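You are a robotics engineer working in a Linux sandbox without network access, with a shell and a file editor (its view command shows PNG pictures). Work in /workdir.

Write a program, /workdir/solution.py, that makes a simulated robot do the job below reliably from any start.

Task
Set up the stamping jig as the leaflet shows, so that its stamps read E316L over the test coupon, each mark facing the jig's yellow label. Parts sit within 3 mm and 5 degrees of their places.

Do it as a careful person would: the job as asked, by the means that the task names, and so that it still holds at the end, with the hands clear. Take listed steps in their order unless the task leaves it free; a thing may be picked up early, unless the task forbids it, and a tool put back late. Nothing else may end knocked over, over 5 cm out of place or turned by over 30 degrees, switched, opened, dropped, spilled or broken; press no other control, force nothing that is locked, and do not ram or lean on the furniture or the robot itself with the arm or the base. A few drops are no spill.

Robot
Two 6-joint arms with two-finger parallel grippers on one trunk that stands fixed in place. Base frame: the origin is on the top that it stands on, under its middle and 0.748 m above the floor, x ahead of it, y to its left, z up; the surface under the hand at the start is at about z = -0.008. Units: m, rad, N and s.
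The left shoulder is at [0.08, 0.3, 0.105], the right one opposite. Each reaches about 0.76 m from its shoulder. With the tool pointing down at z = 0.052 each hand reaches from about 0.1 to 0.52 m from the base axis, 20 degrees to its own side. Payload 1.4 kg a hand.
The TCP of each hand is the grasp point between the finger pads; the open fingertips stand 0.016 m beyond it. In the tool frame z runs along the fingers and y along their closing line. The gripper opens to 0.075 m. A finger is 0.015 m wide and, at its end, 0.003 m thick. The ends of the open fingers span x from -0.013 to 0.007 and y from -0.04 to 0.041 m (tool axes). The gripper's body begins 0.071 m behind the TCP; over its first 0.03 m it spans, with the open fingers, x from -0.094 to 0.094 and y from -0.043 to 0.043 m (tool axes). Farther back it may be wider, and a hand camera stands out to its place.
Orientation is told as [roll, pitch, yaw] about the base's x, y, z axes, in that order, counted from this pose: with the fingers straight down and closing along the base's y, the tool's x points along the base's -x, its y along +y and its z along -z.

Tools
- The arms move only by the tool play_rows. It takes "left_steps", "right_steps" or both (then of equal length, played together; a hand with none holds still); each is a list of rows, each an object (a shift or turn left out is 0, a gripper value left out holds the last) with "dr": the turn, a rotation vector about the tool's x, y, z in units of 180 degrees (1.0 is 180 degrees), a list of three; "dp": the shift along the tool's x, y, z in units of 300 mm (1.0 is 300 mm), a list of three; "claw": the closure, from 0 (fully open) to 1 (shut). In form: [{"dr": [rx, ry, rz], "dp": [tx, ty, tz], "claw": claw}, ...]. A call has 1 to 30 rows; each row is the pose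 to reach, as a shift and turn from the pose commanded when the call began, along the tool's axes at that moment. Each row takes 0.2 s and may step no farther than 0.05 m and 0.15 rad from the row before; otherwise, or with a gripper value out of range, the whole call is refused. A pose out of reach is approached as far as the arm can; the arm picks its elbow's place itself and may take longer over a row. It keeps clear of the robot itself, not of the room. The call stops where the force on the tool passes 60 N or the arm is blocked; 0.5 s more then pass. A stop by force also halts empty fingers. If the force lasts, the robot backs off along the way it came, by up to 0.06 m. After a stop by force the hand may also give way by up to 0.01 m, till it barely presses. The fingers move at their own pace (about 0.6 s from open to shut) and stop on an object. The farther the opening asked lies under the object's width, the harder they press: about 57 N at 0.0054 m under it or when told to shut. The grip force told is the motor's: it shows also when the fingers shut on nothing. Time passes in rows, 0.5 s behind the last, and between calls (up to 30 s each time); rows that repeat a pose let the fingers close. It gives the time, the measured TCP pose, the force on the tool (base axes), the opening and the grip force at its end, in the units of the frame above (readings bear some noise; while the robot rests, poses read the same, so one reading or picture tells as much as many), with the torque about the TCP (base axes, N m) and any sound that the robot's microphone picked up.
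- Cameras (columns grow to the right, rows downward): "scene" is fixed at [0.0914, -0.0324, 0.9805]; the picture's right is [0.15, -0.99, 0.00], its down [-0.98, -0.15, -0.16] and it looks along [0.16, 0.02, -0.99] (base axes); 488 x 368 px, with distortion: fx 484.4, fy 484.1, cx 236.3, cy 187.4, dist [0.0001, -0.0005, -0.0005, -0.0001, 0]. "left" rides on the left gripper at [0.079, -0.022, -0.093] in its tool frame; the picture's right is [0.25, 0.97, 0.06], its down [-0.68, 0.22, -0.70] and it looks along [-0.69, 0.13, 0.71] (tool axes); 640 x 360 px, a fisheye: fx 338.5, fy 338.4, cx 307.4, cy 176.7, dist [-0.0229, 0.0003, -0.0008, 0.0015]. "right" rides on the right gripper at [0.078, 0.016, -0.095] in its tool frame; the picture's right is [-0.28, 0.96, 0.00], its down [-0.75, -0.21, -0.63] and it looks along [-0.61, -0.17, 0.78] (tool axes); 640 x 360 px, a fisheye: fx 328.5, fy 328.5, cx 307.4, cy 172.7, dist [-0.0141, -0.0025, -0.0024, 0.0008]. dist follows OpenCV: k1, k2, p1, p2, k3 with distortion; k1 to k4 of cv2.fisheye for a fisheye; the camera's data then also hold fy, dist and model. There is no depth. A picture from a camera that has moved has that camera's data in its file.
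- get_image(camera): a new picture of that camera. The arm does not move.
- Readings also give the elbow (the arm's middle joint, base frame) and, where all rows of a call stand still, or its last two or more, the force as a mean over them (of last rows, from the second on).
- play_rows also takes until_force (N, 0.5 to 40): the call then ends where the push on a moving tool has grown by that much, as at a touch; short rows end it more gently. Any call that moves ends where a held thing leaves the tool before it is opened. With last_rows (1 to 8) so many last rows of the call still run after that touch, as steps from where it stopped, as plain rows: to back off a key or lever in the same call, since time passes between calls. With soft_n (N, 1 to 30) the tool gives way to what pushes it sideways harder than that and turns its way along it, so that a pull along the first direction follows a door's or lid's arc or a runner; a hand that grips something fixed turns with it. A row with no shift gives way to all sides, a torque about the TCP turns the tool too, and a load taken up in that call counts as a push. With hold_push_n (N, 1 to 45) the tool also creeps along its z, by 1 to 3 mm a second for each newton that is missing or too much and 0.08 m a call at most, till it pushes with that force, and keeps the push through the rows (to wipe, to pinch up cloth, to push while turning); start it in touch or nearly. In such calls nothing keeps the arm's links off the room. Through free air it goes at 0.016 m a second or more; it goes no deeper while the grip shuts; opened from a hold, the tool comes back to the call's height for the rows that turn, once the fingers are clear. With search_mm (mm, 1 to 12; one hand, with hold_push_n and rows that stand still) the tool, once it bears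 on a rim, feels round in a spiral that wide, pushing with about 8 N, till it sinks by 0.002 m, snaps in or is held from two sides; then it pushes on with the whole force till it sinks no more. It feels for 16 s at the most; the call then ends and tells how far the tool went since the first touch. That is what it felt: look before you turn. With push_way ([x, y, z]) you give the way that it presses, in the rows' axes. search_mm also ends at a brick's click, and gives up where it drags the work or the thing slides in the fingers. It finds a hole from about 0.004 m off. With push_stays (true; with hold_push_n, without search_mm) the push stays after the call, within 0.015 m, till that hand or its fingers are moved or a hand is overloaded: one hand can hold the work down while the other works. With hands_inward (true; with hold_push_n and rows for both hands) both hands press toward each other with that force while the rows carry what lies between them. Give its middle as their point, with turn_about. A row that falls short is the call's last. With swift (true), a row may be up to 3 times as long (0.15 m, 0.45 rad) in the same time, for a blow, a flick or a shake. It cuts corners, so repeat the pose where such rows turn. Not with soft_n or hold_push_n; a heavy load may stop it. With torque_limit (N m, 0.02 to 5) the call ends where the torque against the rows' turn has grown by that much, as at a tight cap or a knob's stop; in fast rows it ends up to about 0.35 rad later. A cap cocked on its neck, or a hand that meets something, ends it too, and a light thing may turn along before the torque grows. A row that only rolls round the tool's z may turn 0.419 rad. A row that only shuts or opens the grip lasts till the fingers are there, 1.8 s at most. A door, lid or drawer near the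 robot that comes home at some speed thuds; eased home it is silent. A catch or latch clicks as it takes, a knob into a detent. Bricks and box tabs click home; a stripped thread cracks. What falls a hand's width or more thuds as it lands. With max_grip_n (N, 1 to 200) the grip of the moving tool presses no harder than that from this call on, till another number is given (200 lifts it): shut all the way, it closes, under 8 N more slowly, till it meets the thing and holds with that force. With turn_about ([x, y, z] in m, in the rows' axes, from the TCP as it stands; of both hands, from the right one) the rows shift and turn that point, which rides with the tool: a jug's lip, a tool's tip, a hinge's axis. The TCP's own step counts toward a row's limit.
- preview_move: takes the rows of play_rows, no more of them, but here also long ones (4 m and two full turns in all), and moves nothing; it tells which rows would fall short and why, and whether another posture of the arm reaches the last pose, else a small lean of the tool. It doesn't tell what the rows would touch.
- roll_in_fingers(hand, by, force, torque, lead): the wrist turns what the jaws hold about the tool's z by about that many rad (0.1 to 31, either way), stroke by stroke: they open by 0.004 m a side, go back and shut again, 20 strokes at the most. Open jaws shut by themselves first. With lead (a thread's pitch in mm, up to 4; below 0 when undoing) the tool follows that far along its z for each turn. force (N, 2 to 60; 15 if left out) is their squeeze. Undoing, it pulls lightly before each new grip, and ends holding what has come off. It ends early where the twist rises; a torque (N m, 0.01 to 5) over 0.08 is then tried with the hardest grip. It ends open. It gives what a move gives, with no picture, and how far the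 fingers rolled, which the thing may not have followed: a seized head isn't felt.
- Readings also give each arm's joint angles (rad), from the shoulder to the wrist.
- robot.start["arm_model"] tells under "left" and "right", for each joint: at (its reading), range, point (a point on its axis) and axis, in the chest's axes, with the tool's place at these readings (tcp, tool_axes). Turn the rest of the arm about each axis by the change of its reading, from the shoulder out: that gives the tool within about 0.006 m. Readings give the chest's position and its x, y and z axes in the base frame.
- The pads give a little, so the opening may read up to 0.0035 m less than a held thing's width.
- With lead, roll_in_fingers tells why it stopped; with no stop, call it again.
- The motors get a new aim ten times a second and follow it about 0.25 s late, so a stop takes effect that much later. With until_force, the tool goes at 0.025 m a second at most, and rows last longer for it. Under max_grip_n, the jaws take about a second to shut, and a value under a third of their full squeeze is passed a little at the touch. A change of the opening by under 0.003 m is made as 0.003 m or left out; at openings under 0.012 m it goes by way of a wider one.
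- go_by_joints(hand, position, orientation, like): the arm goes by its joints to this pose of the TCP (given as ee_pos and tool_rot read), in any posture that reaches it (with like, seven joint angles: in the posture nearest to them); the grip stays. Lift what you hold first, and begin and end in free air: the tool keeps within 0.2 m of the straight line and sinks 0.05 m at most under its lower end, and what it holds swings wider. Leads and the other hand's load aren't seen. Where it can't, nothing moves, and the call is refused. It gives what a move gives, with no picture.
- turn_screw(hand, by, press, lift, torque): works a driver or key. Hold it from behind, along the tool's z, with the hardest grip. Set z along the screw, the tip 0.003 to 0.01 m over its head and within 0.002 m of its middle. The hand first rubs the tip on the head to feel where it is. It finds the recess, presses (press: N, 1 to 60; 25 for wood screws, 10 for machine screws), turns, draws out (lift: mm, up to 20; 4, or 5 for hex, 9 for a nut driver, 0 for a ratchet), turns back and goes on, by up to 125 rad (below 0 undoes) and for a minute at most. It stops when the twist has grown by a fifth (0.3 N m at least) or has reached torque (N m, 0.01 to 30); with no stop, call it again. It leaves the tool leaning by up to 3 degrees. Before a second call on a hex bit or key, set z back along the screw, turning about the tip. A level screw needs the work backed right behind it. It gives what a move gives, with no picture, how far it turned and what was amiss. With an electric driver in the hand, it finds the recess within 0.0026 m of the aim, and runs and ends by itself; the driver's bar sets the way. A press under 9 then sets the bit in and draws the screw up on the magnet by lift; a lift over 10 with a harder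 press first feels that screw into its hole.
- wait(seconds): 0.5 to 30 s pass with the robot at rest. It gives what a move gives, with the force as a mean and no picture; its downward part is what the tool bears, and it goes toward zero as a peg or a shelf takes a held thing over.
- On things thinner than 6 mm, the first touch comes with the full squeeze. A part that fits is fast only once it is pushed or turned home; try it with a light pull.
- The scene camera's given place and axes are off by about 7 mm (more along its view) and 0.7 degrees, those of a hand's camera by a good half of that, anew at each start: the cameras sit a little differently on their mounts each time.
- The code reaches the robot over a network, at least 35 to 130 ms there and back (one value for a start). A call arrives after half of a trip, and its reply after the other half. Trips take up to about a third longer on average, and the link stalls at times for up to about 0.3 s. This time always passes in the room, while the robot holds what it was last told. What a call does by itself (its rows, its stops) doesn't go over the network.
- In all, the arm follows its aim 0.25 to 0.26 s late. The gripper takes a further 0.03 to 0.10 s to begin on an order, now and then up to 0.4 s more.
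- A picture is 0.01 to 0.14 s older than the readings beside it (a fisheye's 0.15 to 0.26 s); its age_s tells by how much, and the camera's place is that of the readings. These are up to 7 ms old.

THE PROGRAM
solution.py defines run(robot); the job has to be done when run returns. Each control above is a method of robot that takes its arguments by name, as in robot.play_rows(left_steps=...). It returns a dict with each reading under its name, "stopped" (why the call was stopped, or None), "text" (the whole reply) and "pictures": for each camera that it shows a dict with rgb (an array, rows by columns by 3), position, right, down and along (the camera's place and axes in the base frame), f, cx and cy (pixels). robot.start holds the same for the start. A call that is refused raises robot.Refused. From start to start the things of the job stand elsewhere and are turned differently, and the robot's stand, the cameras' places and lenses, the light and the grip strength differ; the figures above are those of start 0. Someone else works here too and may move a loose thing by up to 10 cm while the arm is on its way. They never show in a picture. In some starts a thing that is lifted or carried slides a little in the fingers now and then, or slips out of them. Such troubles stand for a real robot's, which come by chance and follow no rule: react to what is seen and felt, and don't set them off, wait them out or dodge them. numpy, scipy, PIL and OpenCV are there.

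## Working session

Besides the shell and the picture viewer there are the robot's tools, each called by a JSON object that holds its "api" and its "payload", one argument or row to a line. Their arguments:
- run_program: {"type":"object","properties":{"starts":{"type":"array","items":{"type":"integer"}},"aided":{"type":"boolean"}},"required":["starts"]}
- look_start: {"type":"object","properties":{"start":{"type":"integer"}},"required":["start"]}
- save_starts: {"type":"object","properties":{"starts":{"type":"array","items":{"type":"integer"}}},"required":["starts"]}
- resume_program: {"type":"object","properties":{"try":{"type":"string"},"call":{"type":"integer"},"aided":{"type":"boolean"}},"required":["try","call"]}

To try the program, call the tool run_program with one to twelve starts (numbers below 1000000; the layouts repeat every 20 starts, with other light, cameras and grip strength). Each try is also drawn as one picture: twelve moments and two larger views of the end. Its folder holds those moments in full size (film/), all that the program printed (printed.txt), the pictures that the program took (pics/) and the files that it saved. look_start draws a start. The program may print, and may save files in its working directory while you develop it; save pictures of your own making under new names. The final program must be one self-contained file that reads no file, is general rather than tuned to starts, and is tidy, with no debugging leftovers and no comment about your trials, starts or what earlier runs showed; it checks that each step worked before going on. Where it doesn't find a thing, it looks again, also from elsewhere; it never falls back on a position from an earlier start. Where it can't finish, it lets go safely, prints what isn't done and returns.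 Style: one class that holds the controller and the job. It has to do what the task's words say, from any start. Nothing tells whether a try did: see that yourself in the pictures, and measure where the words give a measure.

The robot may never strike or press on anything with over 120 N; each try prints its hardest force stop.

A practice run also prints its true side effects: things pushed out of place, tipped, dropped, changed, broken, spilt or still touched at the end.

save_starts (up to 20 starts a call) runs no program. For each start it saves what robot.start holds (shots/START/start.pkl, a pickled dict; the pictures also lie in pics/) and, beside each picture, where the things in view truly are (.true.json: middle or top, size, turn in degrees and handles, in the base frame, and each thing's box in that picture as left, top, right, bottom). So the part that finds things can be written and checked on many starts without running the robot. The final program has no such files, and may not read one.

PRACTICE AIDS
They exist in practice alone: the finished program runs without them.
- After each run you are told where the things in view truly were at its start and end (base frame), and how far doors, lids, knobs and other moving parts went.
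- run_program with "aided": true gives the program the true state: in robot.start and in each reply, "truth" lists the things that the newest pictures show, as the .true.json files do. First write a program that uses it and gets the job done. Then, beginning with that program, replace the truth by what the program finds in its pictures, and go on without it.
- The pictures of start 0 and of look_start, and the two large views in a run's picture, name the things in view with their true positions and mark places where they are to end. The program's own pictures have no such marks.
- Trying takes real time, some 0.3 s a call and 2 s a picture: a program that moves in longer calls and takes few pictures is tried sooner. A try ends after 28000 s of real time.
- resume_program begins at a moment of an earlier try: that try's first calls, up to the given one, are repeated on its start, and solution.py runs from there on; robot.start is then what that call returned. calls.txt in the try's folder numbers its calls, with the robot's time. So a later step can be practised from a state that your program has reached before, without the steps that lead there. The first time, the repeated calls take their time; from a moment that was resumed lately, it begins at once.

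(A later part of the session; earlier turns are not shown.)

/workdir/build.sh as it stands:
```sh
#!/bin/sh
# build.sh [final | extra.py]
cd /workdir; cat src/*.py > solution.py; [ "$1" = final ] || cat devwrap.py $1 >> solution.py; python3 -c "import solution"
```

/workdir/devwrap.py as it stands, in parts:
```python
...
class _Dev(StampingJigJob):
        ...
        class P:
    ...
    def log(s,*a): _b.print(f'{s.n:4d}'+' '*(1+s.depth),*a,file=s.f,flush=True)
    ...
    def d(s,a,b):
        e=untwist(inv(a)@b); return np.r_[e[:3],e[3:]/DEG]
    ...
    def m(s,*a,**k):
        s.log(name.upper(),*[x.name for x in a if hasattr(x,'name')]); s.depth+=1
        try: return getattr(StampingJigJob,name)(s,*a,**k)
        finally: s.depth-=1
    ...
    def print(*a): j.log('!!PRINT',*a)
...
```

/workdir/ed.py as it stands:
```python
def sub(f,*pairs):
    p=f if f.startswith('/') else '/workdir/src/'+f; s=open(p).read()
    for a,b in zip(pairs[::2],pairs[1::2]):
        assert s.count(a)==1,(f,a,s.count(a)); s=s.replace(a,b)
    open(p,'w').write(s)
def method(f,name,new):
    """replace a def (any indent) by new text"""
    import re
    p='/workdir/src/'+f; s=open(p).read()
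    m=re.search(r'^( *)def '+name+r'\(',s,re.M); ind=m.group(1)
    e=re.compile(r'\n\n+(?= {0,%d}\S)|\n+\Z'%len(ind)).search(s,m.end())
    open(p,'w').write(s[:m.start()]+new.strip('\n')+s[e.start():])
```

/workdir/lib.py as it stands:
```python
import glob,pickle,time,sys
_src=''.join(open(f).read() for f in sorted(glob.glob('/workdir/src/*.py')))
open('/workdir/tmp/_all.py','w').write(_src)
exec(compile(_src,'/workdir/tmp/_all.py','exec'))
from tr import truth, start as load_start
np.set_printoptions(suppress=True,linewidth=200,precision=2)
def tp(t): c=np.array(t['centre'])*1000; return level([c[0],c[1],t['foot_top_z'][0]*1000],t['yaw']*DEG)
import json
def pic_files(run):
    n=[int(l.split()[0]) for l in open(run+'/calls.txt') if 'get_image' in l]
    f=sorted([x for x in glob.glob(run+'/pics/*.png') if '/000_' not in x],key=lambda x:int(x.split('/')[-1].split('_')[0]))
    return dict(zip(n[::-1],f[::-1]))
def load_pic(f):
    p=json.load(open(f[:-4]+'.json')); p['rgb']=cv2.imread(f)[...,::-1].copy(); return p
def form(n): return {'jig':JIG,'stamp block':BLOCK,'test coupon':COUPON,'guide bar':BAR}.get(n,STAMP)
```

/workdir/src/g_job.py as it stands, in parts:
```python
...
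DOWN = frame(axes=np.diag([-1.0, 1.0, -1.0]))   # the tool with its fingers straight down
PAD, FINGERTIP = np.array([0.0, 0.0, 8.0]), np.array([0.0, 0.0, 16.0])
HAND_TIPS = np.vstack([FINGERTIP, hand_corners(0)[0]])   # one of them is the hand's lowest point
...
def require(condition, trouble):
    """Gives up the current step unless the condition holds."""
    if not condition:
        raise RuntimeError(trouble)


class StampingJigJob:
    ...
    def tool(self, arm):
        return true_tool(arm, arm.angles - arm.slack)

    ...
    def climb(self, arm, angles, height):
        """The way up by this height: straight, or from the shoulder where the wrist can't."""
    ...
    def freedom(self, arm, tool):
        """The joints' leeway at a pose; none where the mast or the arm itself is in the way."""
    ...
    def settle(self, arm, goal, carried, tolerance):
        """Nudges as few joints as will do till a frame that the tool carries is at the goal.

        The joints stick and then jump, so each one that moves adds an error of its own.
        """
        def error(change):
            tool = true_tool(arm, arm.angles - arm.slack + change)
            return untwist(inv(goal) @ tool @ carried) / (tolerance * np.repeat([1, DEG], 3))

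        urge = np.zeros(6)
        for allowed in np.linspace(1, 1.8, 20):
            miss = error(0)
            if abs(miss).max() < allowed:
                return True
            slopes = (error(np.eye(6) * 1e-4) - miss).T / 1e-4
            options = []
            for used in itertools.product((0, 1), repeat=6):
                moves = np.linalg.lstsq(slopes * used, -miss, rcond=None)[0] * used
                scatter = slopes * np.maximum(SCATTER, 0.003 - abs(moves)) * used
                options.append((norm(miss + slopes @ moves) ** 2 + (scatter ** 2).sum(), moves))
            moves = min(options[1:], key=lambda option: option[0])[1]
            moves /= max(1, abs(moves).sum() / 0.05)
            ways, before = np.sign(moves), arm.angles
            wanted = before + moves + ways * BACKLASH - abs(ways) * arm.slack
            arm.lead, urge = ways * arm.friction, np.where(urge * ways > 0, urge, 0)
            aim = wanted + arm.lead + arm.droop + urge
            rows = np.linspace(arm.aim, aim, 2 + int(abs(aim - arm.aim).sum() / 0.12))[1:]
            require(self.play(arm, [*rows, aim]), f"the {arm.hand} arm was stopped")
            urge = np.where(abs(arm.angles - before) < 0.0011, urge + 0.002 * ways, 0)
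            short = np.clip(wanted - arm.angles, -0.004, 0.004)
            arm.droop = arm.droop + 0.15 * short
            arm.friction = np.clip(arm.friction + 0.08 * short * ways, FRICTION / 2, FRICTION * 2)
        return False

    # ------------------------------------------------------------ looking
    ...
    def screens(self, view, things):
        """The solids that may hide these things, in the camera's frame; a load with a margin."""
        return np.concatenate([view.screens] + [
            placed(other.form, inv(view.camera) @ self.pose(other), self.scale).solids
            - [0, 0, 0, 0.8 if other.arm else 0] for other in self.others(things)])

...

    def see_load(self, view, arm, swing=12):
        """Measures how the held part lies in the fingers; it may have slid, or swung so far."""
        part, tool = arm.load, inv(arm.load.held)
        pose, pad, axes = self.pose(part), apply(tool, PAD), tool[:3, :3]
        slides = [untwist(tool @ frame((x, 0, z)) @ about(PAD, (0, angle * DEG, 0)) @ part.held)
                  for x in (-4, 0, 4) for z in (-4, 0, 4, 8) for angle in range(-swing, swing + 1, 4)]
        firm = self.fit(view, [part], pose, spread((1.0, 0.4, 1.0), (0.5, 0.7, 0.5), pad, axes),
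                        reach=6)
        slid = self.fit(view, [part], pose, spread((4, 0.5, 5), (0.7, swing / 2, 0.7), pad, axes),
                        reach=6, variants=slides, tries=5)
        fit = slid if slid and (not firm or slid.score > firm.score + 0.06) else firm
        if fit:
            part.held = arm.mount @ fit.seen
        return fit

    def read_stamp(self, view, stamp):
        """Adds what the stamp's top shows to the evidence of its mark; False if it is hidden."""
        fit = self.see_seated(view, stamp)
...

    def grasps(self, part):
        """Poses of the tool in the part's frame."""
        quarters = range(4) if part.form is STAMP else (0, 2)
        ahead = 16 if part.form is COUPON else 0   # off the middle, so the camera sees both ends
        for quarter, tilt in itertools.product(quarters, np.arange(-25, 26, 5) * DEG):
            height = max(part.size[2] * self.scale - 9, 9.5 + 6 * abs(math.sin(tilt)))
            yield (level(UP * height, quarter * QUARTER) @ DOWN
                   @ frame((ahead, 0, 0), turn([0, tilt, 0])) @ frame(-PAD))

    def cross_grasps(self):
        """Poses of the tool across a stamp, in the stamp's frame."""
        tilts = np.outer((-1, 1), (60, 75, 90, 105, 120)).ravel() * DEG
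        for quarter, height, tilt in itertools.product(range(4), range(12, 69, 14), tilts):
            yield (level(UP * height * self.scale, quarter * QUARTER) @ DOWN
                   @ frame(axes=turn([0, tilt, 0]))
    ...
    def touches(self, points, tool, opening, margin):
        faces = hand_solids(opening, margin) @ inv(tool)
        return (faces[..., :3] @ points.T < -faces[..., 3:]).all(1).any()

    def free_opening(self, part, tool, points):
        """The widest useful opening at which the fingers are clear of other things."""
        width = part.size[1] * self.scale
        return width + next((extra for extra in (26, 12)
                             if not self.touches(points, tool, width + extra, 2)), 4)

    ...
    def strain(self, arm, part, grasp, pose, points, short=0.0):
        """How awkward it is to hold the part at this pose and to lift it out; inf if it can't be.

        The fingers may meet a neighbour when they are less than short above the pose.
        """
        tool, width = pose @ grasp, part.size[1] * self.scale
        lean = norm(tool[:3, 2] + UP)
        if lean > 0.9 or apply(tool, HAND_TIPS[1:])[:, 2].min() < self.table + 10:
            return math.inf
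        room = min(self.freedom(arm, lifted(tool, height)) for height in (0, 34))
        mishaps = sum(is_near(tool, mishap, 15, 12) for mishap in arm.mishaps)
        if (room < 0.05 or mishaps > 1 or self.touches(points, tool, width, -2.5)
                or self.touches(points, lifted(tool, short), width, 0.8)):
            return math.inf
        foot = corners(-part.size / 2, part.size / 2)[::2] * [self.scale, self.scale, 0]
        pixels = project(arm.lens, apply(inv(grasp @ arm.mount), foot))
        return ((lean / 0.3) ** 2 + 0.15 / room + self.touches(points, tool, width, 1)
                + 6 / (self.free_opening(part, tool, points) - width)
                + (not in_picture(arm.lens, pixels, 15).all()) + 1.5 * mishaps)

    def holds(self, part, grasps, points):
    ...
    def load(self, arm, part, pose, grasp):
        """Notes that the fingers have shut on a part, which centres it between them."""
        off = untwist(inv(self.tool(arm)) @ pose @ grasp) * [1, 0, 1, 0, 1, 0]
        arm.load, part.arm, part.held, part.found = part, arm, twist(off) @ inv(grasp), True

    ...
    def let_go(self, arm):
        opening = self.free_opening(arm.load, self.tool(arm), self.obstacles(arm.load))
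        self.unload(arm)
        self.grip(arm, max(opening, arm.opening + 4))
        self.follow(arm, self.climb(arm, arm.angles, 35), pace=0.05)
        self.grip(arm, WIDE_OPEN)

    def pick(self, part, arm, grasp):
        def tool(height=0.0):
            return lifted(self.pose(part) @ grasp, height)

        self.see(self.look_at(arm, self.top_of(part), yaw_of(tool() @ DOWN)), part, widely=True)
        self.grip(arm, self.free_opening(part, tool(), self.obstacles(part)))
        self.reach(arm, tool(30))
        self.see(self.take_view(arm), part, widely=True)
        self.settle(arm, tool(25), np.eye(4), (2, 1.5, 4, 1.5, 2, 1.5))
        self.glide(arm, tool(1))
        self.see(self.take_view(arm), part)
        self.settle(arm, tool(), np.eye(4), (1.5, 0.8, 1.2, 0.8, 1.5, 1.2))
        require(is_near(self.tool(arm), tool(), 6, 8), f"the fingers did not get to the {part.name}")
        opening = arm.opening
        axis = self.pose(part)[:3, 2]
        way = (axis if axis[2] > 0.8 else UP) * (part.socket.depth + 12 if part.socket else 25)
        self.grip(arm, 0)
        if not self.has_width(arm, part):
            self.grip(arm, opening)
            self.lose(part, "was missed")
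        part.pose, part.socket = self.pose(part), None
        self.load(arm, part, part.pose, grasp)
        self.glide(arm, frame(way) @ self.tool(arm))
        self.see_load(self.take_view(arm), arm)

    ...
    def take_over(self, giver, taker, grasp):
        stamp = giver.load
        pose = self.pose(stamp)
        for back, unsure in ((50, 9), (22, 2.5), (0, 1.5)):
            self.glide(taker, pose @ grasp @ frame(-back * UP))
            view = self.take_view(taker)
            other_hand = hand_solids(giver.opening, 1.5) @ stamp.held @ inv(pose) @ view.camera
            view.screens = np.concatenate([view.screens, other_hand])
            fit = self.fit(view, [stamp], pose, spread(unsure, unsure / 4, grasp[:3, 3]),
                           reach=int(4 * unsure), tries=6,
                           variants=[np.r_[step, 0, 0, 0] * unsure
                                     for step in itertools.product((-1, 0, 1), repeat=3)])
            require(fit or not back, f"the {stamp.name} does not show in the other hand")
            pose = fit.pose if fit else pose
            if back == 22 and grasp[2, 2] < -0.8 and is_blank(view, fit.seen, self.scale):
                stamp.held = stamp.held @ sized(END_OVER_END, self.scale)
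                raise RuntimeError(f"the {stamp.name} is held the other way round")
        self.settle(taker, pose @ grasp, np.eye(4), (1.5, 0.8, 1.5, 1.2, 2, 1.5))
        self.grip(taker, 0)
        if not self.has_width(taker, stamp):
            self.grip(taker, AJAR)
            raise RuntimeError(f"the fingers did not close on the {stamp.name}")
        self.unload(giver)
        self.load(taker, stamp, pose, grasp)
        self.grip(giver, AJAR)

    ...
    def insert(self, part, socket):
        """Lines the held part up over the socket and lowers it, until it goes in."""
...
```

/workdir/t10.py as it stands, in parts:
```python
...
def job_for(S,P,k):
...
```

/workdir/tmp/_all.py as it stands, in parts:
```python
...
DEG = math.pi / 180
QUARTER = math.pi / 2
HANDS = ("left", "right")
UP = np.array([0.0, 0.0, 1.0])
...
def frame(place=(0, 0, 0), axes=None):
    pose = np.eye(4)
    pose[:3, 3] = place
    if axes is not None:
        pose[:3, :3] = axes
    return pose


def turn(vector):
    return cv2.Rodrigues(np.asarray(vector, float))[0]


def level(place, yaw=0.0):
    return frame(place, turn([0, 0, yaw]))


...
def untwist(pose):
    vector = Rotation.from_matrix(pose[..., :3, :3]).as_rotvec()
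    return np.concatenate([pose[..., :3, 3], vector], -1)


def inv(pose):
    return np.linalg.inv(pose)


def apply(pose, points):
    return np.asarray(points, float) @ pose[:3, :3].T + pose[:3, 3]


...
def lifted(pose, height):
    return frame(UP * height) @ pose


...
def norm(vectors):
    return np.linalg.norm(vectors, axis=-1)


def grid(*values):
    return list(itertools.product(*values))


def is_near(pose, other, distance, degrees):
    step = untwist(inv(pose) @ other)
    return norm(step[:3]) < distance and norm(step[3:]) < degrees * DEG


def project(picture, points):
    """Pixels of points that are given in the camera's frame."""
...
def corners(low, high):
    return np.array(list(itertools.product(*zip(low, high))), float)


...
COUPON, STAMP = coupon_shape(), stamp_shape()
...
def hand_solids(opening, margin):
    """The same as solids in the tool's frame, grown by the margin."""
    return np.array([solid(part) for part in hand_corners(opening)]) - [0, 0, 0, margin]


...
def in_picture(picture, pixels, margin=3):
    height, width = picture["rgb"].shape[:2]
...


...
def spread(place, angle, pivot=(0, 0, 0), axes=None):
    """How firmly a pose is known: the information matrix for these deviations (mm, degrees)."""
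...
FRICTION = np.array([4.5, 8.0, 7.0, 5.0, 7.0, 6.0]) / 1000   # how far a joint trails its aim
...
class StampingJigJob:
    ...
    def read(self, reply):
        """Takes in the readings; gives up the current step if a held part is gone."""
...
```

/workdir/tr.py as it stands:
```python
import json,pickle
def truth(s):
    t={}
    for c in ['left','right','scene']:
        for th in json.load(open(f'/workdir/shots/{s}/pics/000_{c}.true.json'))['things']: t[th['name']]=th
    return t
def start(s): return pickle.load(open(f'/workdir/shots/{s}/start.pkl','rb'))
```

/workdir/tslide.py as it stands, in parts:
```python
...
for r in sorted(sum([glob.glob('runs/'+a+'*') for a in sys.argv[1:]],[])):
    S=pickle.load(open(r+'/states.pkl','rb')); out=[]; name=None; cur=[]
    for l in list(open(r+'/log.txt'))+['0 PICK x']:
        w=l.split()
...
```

```bash
cd /workdir && cat > tmp/e.py <<'EOF'
import sys; sys.path.insert(0,'/workdir')
from ed import *
method('g_job.py','see_load','''
    def see_load(self, view, arm, swing=12):
        """Measures how the held part lies in the fingers; it may have slid, or swung so far."""
        part, pose = arm.load, self.pose(arm.load)
        lean = math.atan2(*-self.tool(arm)[2, :3:2])
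        plumb = inv(part.held) @ frame(PAD, turn([0, lean, 0]))   # between the pads, z downward
        pivot = plumb[:3, 3], plumb[:3, :3]
        slides = [untwist(plumb @ frame((x, 0, z), turn([0, angle * DEG, 0])) @ inv(plumb))
                  for x, z, angle in grid((-4, 0, 4), range(-4, 29, 4), range(-swing, swing + 1, 4))]
        firm = self.fit(view, [part], pose, spread((1, 0.4, 1), (0.5, 0.7, 0.5), *pivot), reach=6)
        slid = self.fit(view, [part], pose, spread((4, 0.5, 12), (0.7, swing / 2, 0.7), *pivot),
                        reach=6, variants=slides, tries=6)
        fit = slid if slid and (not firm or slid.score > firm.score + 0.06) else firm
        if fit:
            part.held = arm.mount @ fit.seen
        return fit
''')
method('g_job.py','grasps','''
    def grasps(self, part):
        """Poses of the tool in the part's frame."""
        quarters, depths = (range(4), (9, 17, 25)) if part.form is STAMP else ((0, 2), (10,))
        ahead = 16 if part.form is COUPON else 0   # off the middle, so the camera sees both ends
        for quarter, depth, tilt in grid(quarters, depths, np.arange(-25, 26, 5) * DEG):
            height = max(part.size[2] * self.scale - depth, 9.5 + 6 * abs(math.sin(tilt)))
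            yield (level(UP * height, quarter * QUARTER) @ DOWN
                   @ frame((ahead, 0, 0), turn([0, tilt, 0])) @ frame(-PAD))

    def bite(self, part, grasp):
        """How far the pads are down a part's sides, up to what is safe enough."""
        return np.clip(part.size[2] * self.scale - apply(grasp, PAD)[2], 0, 25)
''')
sub('g_job.py',
'''                + (not in_picture(arm.lens, pixels, 15).all()) + 1.5 * mishaps)''',
'''                + (not in_picture(arm.lens, pixels, 15).all()) + 1.5 * mishaps
                + (25 - self.bite(part, grasp)) / 7)''',
'''        self.reach(arm, tool(30))
''','''        self.reach(arm, tool(self.bite(part, grasp) + 24))
''',
'self.settle(arm, tool(25), np.eye(4)','self.settle(arm, tool(self.bite(part, grasp) + 18), np.eye(4)',
'self.climb(arm, arm.angles, 35)','self.climb(arm, arm.angles, 45)',
'''        for allowed in np.linspace(1, 1.8, 20):
            miss = error(0)
            if abs(miss).max() < allowed:
                return True
''','''        for nudges in range(20):
            miss = error(0)
            if abs(miss).max() < 1 + nudges / 24:
                return
            require(nudges < 5 or norm((miss * tolerance)[:3]) < 6,
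                    f"something is in the way of the {arm.hand} hand")
''',
'''FRICTION / 2, FRICTION * 2)
        return False
''','''FRICTION / 2, FRICTION * 2)
''',
'((50, 9), (22, 2.5), (0, 1.5))','((56, 9), (30, 2.5), (0, 1.5))','back == 22','back == 30')
EOF
python3 tmp/e.py && cat t10.py | head -30; cat tplan.py
```

```text
from t9 import *
def job_for(S,P,k):
    class R: start=load_start(0); Refused=Exception
    j=StampingJigJob(R); s=S[-1]; j.table,j.scale=s['table'],s['scale']
    socks={x.name:x for x in j.slots+j.holes+[j.coupon.goal,j.bar.goal]}
    for t,(n,f,p,so,seat,mark) in zip(j.things,s['things']):
        t.name,t.found,t.pose,t.socket,t.seat,t.mark=n,f,p,socks.get(so),seat,mark
    views=[]
    for s,f in zip(S,P): v=make_view(load_pic(f),s['camera']); v.hand,v.screens=s['hand'],s['screens']; views.append(v)
    return j,views,next(t for t in j.stamps if t.name=='stamp '+k)
if __name__=='__main__':
  for run,k,ns,S,P in cases():
    j,views,st=job_for(S,P,k); t=S[-1]['truth'][COL[k]+' stamp']; c=np.array(t['centre'])*1000
    t0=time.process_time(); place=np.r_[st.pose[:2,3],j.table]; sc=[j.screens(v,[st]) for v in views]
    G=spot_stamp(views,sc,MARKS[k][0],place,j.scale)
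    neg=[(o.name[-1],round(float(spot_stamp(views,sc,MARKS[o.name[-1]][0],place,j.scale)[0].score),2)) for o in j.stamps if o.socket and o.name[-1] in TEXT]
    print(run[-7:],k,int(norm((c-place)[:2])),' | '.join(f"{g.score:.2f} {(apply(g.pose,UP*40*j.scale)-c).round()} {math.acos(g.pose[2,2])/DEG:.0f}" for g in G[:2]),neg,round((time.process_time()-t0)/(1+len(neg)),1))
from lib import *
COL=dict(zip('red blue yellow green white orange pink purple'.split(),range(8)))
def setup(s):
    st=load_start(s); T=truth(s); st.setdefault('stopped',None); j=StampingJigJob(Record(start=st)); j.has_free_way=lambda *a:True
    for a in j.arms: a.mount=inv(read_tool(a,a.angles))@told_camera(a.lens)
    j.scale=T['test coupon']['size'][0]/.110
    for th,n in((j.jig,'stamping jig base'),(j.block,'stamp block'),(j.coupon,'test coupon'),(j.bar,'guide bar')): th.pose=tp(T[n]); th.found=True
    j.table=j.jig.pose[2,3]; rng=np.random.default_rng(s)
    for stp,m in zip(j.stamps,rng.permutation(8)): stp.evidence[m,rng.integers(4)]=1
    j.identify_stamps(); return j
if __name__=='__main__':
  for s in map(int,sys.argv[1:]):
    try: j=setup(s)
    except KeyError as e: print(s,'no truth',e); continue
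    out=[]; t=time.time()
    for parts in ([j.coupon],[j.bar],[x for x in j.stamps if x.goal]):
        for _ in range(14):
            w=[p for p in parts if not j.is_in_place(p)]
            if not w: break
            p=min(w,key=j.turn_in_row); m=j.plan(p)
            if not m: out.append('FAIL '+p.name); break
            side=(level((0,0,0),m.quarter*QUARTER)@m.grasp)[0,0]; hid=''
            if m.socket.holder is j.bar:
                i=int(m.socket.name[-1])+int(np.sign(side)); hid='*' if abs(side)>.5 and any(x.socket and x.socket.name==f'hole {i}' for x in j.stamps) else ''
            out.append(f"{p.name[-1]}{m.arm.hand[0]}{'' if m.socket is p.goal else '>'+m.socket.name[0]+m.socket.name[-1]}:{m.cost:.0f}{hid}")
            p.socket,p.seat=m.socket,m.socket.seat; p.evidence=np.roll(p.evidence,m.quarter,1)
    print(s,*out,round(time.time()-t))
```

```bash
cd /workdir && python3 - <<'EOF'
from ed import *
sub('g_job.py','apply(grasp, PAD)[2], 0, 25)','apply(grasp, PAD)[2], 8, 25)',
'"""How far the pads are down a part\'s sides, up to what is safe enough."""','"""How far the pads reach down a part\'s sides, which is how far it may slide in them."""')
sub('/workdir/tplan.py','{m.cost:.0f}{hid}','{j.bite(p,m.grasp):.0f}{"y" if abs(side)>.5 else "x"}{math.asin(m.grasp[2,0])/DEG:.0f}{hid}')
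EOF
python3 tplan.py 0 1 2 3 4 5 6 7 8 9 > tmp/p1.txt & python3 tplan.py 10 11 12 13 14 15 16 17 18 19 > tmp/p2.txt; wait; cat tmp/p1.txt tmp/p2.txt
cat > t21.py <<'EOF'
"""see_load offline: shift found and true error"""
from t10 import *
from multiprocessing import Pool
def one(a):
    run,n,name=a
    S=pickle.load(open(run+'/states.pkl','rb')); P=pic_files(run)
    j,(v,),_=job_for([S[n]],[P[n]],'E'); p=[t for t in j.things if t.name==name][0]; arm=j.arms[HANDS.index(v.hand)]
    f=hand_solids(11.5,1.5)[1]; arm.mount=np.linalg.lstsq(f,v.screens[0],rcond=None)[0]
    tool=v.camera@inv(arm.mount); j.tool=lambda a:tool; p.held=inv(tool)@p.pose; p.arm=arm; arm.load=p; p.socket=None; b=p.pose
    sc=[]; ff=j.fit
    def fit(*a,**k): r=ff(*a,**k); sc.append(r and round(float(r.score),2)); return r
    j.fit=fit; t=time.process_time(); r=j.see_load(v,arm); d=untwist(inv(b)@j.pose(p))
    return run[5:],n,name,sc,d[:3].round(1),(d[3:]/DEG).round(1),round(time.process_time()-t,1)
if __name__=='__main__':
    A=[]
    for run in sys.argv[1:]:
        run='runs/'+run
        for l in open(run+'/log.txt'):
            w=l.split()
            if w[1]=='PICK': name=' '.join(w[2:])
            if w[1] in('load','?load') and int(w[0])<480: A.append((run,int(w[0]),name))
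    R=Pool(2).map(one,A); print(len(R))
    for r in R:
        if norm(r[4])>3.5 or not any(r[3]): print(*r)
EOF
time python3 t21.py 020_start13 020_start14 016_start18 020_start16
```

```text
0 nl:8y0 rl:10y0 3r:25y0 Er:25y15* 6r:25y-5 1r:25x-5 Lr:9y0 3
1 nl:8y0 rl:10y0 1r:25x-5 6r:25y-5* Lr:25x-5 3r:25x-5 Er:25x-5 3
2 nl:8y0 rl:10y0 Er:25x-5 Lr:25x10 1r:25y-10 6r:25x-15 3r:9y-10* 3
3 nl:8y0 rl:10y0 6r>s6:25y-5 Er>s7:25x0 Ll:25y-10 El:25y20 1l:25x0 3l:25y-25* 6r:25y-25* 12
4 nl:8y0 rl:10y0 Lr:25y-10 6r:25x-5 1r:25x-5 3r:25x-5 Er:25y20* 3
5 nl:8y0 rl:10y0 3r:25y5 Er:25y5* 6r:25x-10 Ll:25y-20* 1r:25x-10 3
6 nl:8y0 rl:9y0 6l:25y-5 Ll:25y-5* 1l:25y0* 3l:25y5* El:25y-5* 4
7 nl:8y0 rl:9y0 Lr>s4:25y0 Lr:25x-10 6r:17x-10 1r:17x-10 Er:25x-5 3r:25x0 7
8 nl:8y-5 rl:9y-5 Er:25y-10 3r:17x-10 1r:25x0 6r:25x0 Lr:25x0 3
9 nl:8y0 rl:10y0 6r:25y0 Er:25x-10 3r:25x-10 1r:25x-10 Lr:25x-5 3
10 nl:8y0 rl:10y-5 Er:25y-15 3l:25y-20 1r:25y-20 Lr:25x-10 6r:25y-20* 3
11 nl:8y0 rl:10y0 6l:25y-15 Ll:25y-20* 1r:25y15* Er:25x-10 3r:25x-15 3
12 nl:8y0 rl:10y0 Lr:25x-10 1l:25x5 6r:25x-15 Er:25x-20 3r:25x-15 3
13 nl:8y0 rl:10y0 Lr:25y-20 1r:25x10 3r:25x-10 Er:25x-10 6r:25x10 3
14 nl:8y-5 rl:10y-5 Er:25x-5 3r:25x-5 1r:25y0* 6r:25y0* Lr:25y0* 4
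15 nl:8y0 rl:9y0 El:25x-10 1l:25x0 6r:25y-20* 3r:17x-10 Ll:25x5 4
16 nl:8y0 rl:10y0 El:25y-5 Ll:25x-10 1l:25x-25 3l:25x-10 6r:25x-20 3
17 nl:8y0 rl:10y0 Lr:25y-15 6r:25y-20 1r:25y-20 Er:25x-5 3r:25x-10 3
18 nl:8y0 rl:10y0 Lr>s3:25y0 6r>s7:25y0 Lr:25x-10 6r:25x-15 1l:25x-10 3l:25x10 El:25x25 14
19 nl:8y0 rl:9y0 Er:25y0 Lr:25y-5 1r:25x-5 3r:9y-5* 6r:9y0* 3
198
020_start13 376 stamp E [0.26, 0.35] [ -2.9  -1.3 -14.3] [-0.9  1.7 -0.1] 0.3
020_start13 381 stamp E [0.29, 0.36] [  1.8  -0.8 -17.4] [-0.6 -1.3 -0.4] 0.3
020_start13 406 stamp E [None, 0.23] [-23.1  -0.7 -12.9] [-0.5 14.5  0.6] 0.3
020_start13 427 stamp E [None, None] [0. 0. 0.] [-0. -0.  0.] 0.3
020_start13 448 stamp E [None, None] [ 0. -0.  0.] [-0. -0.  0.] 0.3
020_start13 469 stamp E [None, None] [ 0. -0.  0.] [-0.  0. -0.] 0.3
020_start13 472 stamp E [None, None] [-0.  0. -0.] [ 0. -0. -0.] 0.3
020_start14 275 stamp 1 [0.34, 0.41] [0.6 2.4 2.5] [ 1.5 -0.3 -0.1] 0.2
020_start14 309 stamp 6 [0.22, 0.29] [-3.2 -0.9 -1.8] [-0.2 -3.2 -0.1] 0.2
016_start18 245 stamp L [0.28, 0.36] [-1.8  0.5 -6.4] [ 0.1 -0.4  0.3] 0.3
016_start18 275 stamp L [0.35, 0.42] [-2.9  0.7  2.1] [ 0.5  0.8 -0.1] 0.3
020_start16 273 stamp 1 [0.3, 0.39] [2.7 0.4 2.4] [ 0.1 -1.2 -0.2] 0.2
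real	0m27.811s
user	0m53.539s
sys	0m1.365s
```

```bash
cd /workdir && python3 - <<'EOF'
from ed import *
method('g_job.py','strain','''
    def strain(self, arm, part, grasp, pose, points, short=0.0):
        """How awkward it is to hold the part at this pose and to lift it out; inf if it can't be.

        Only the very fingertips may meet a neighbour, when they are less than short above the pose.
        """
        tool, width, bite = pose @ grasp, part.size[1] * self.scale, self.bite(part, grasp)
        lean = norm(tool[:3, 2] + UP)
        if lean > 0.9 or apply(tool, HAND_TIPS[1:])[:, 2].min() < self.table + 10:
            return math.inf
        tight = self.touches(points, tool, width, 0.8)
        if tight and (bite > 10 or self.touches(points, tool, width, -2.5)
                      or self.touches(points, lifted(tool, short), width, 0.8)):
            return math.inf
        room = min(self.freedom(arm, lifted(tool, height)) for height in (0, 34))
        mishaps = sum(is_near(tool, mishap, 20, 12) for mishap in arm.mishaps)
        if room < 0.05 or mishaps > 1:
            return math.inf
        foot = corners(-part.size / 2, part.size / 2)[::2] * [self.scale, self.scale, 0]
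        pixels = project(arm.lens, apply(inv(grasp @ arm.mount), foot))
        return ((lean / 0.3) ** 2 + 0.15 / room + tight + (25 - bite) / 7 + 1.5 * mishaps
                + 6 / (self.free_opening(part, tool, points) - width)
                + (not in_picture(arm.lens, pixels, 15).all()))
''')
EOF
grep -n "bite" src/g_job.py | cut -c1-120; python3 tplan.py 0 1 2 3 4 5 6 7 8 9 > tmp/p1.txt & python3 tplan.py 10 11 12 13 14 15 16 17 18 19 > tmp/p2.txt; wait; cat tmp/p1.txt tmp/p2.txt
```

```text
674:    def bite(self, part, grasp):
710:        tool, width, bite = pose @ grasp, part.size[1] * self.scale, self.bite(part, grasp)
715:        if tight and (bite > 10 or self.touches(points, tool, width, -2.5)
724:        return ((lean / 0.3) ** 2 + 0.15 / room + tight + (25 - bite) / 7 + 1.5 * mishaps
857:        self.reach(arm, tool(self.bite(part, grasp) + 24))
859:        self.settle(arm, tool(self.bite(part, grasp) + 18), np.eye(4), (2, 1.5, 4, 1.5, 2, 1.5))
0 nl:8y0 rl:10y0 3r:25y0 Er:25y15* 6r:25y-5 1r:17x-5 Lr:9y0 3
1 nl:8y0 rl:10y0 1r:25x-5 6r:25y-5* Lr:17x-5 3r:17x-10 Er:17x-10 3
2 nl:8y0 rl:10y0 Er:25x-5 Lr:25x10 1r:25y-10 6l:25y-25* 3r:9y-10* 3
3 nl:8y0 rl:10y0 6r>s6:25y-5 Er>s7:25x0 Ll:25y-10 El:25y20 1l:25x0 3l:25y-25* 6r:25y-20* 14
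4 nl:8y0 rl:10y0 Lr:25y-10 6r:17x-10 1r:25y-25 3r:17x-5 Er:25y-25 3
5 nl:8y0 rl:10y0 3r:25y5 Er:25y5* 6r:25x-10 Ll:25y-20* 1r:25y-20* 4
6 nl:8y0 rl:9y0 6l:25y-5 Ll:25y-5* 1l:25y0* 3l:25y5* El:25y-5* 4
7 nl:8y0 rl:9y0 Lr>s4:25y0 Lr:25x-10 6r:9x-10 1r:9x-10 Er:25x-5 3r:9y-10* 8
8 nl:8y-5 rl:9y-5 Er:25y-10 3r:9x-10 1r:9x-5 6r:17x0 Lr:17x0 4
9 nl:8y0 rl:10y0 6r:25y0 Er:25x-10 3r:25y-25 1r:25y-25* Lr:25y-25 3
10 nl:8y0 rl:10y-5 Er:25y-15 3l:25y-20 1r:25y-20 Lr:25x-10 6r:25y-20* 3
11 nl:8y0 rl:10y0 6l:25y-15 Ll:25y-20* 1r:25y15* Er:25x-10 3r:17x-15 4
12 nl:8y0 rl:10y0 Lr:25x-10 1l:25x5 Er:25x-20 3l:25y-25* 6r:25y-25* 3
13 nl:8y0 rl:10y0 Lr:25y-20 1r:25x10 3r:17x10 Er:17x-10 6r:17x10 4
14 nl:8y-5 rl:10y-5 Er:25x-5 3r:17x-5 1r:25y0* 6r:25y0* Lr:25y0* 4
15 nl:8y0 rl:9y0 El:25x-10 1l:25x0 6r:25y-20* 3r:9x-15 Ll:17x5 4
16 nl:8y0 rl:10y0 El:25y-5 Ll:25x-10 6r>s1:25y-5 1l:25x-25 3l:17x-10 6l:25y-20* 7
17 nl:8y0 rl:10y0 Lr:25y-15 6r:25y-20 1r:25y-20 Er:25x-5 3r:25y-20* 3
18 nl:8y0 rl:10y0 Lr>s3:25y0 6r>s7:25y0 Lr:25x-10 6r:17x-15 1l:17x-10 3l:17x15 El:17x25 16
19 nl:8y0 rl:9y0 Er:25y0 Lr:25y-5 1r:25x-5 3r:9y-5* 6r:9y0* 4
```

```bash
cd /workdir && ./build.sh && cat > ok.py <<'EOF'
"""ok.py RUNPREFIX: judges the tries by the last true places logged"""
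from lib import *
for r in sorted(glob.glob(f'runs/{sys.argv[1]}_*')):
    S=pickle.load(open(r+'/states.pkl','rb')); L=open(r+'/log.txt').read()
    print(r[5:],'calls',max(S),'slips',L.count('slipped out'),'blocked',L.count('BLOCKED'),'retries',L.count('Trying again'),'not done',L.count('Not done'))
EOF
```

```text
(no output)
```

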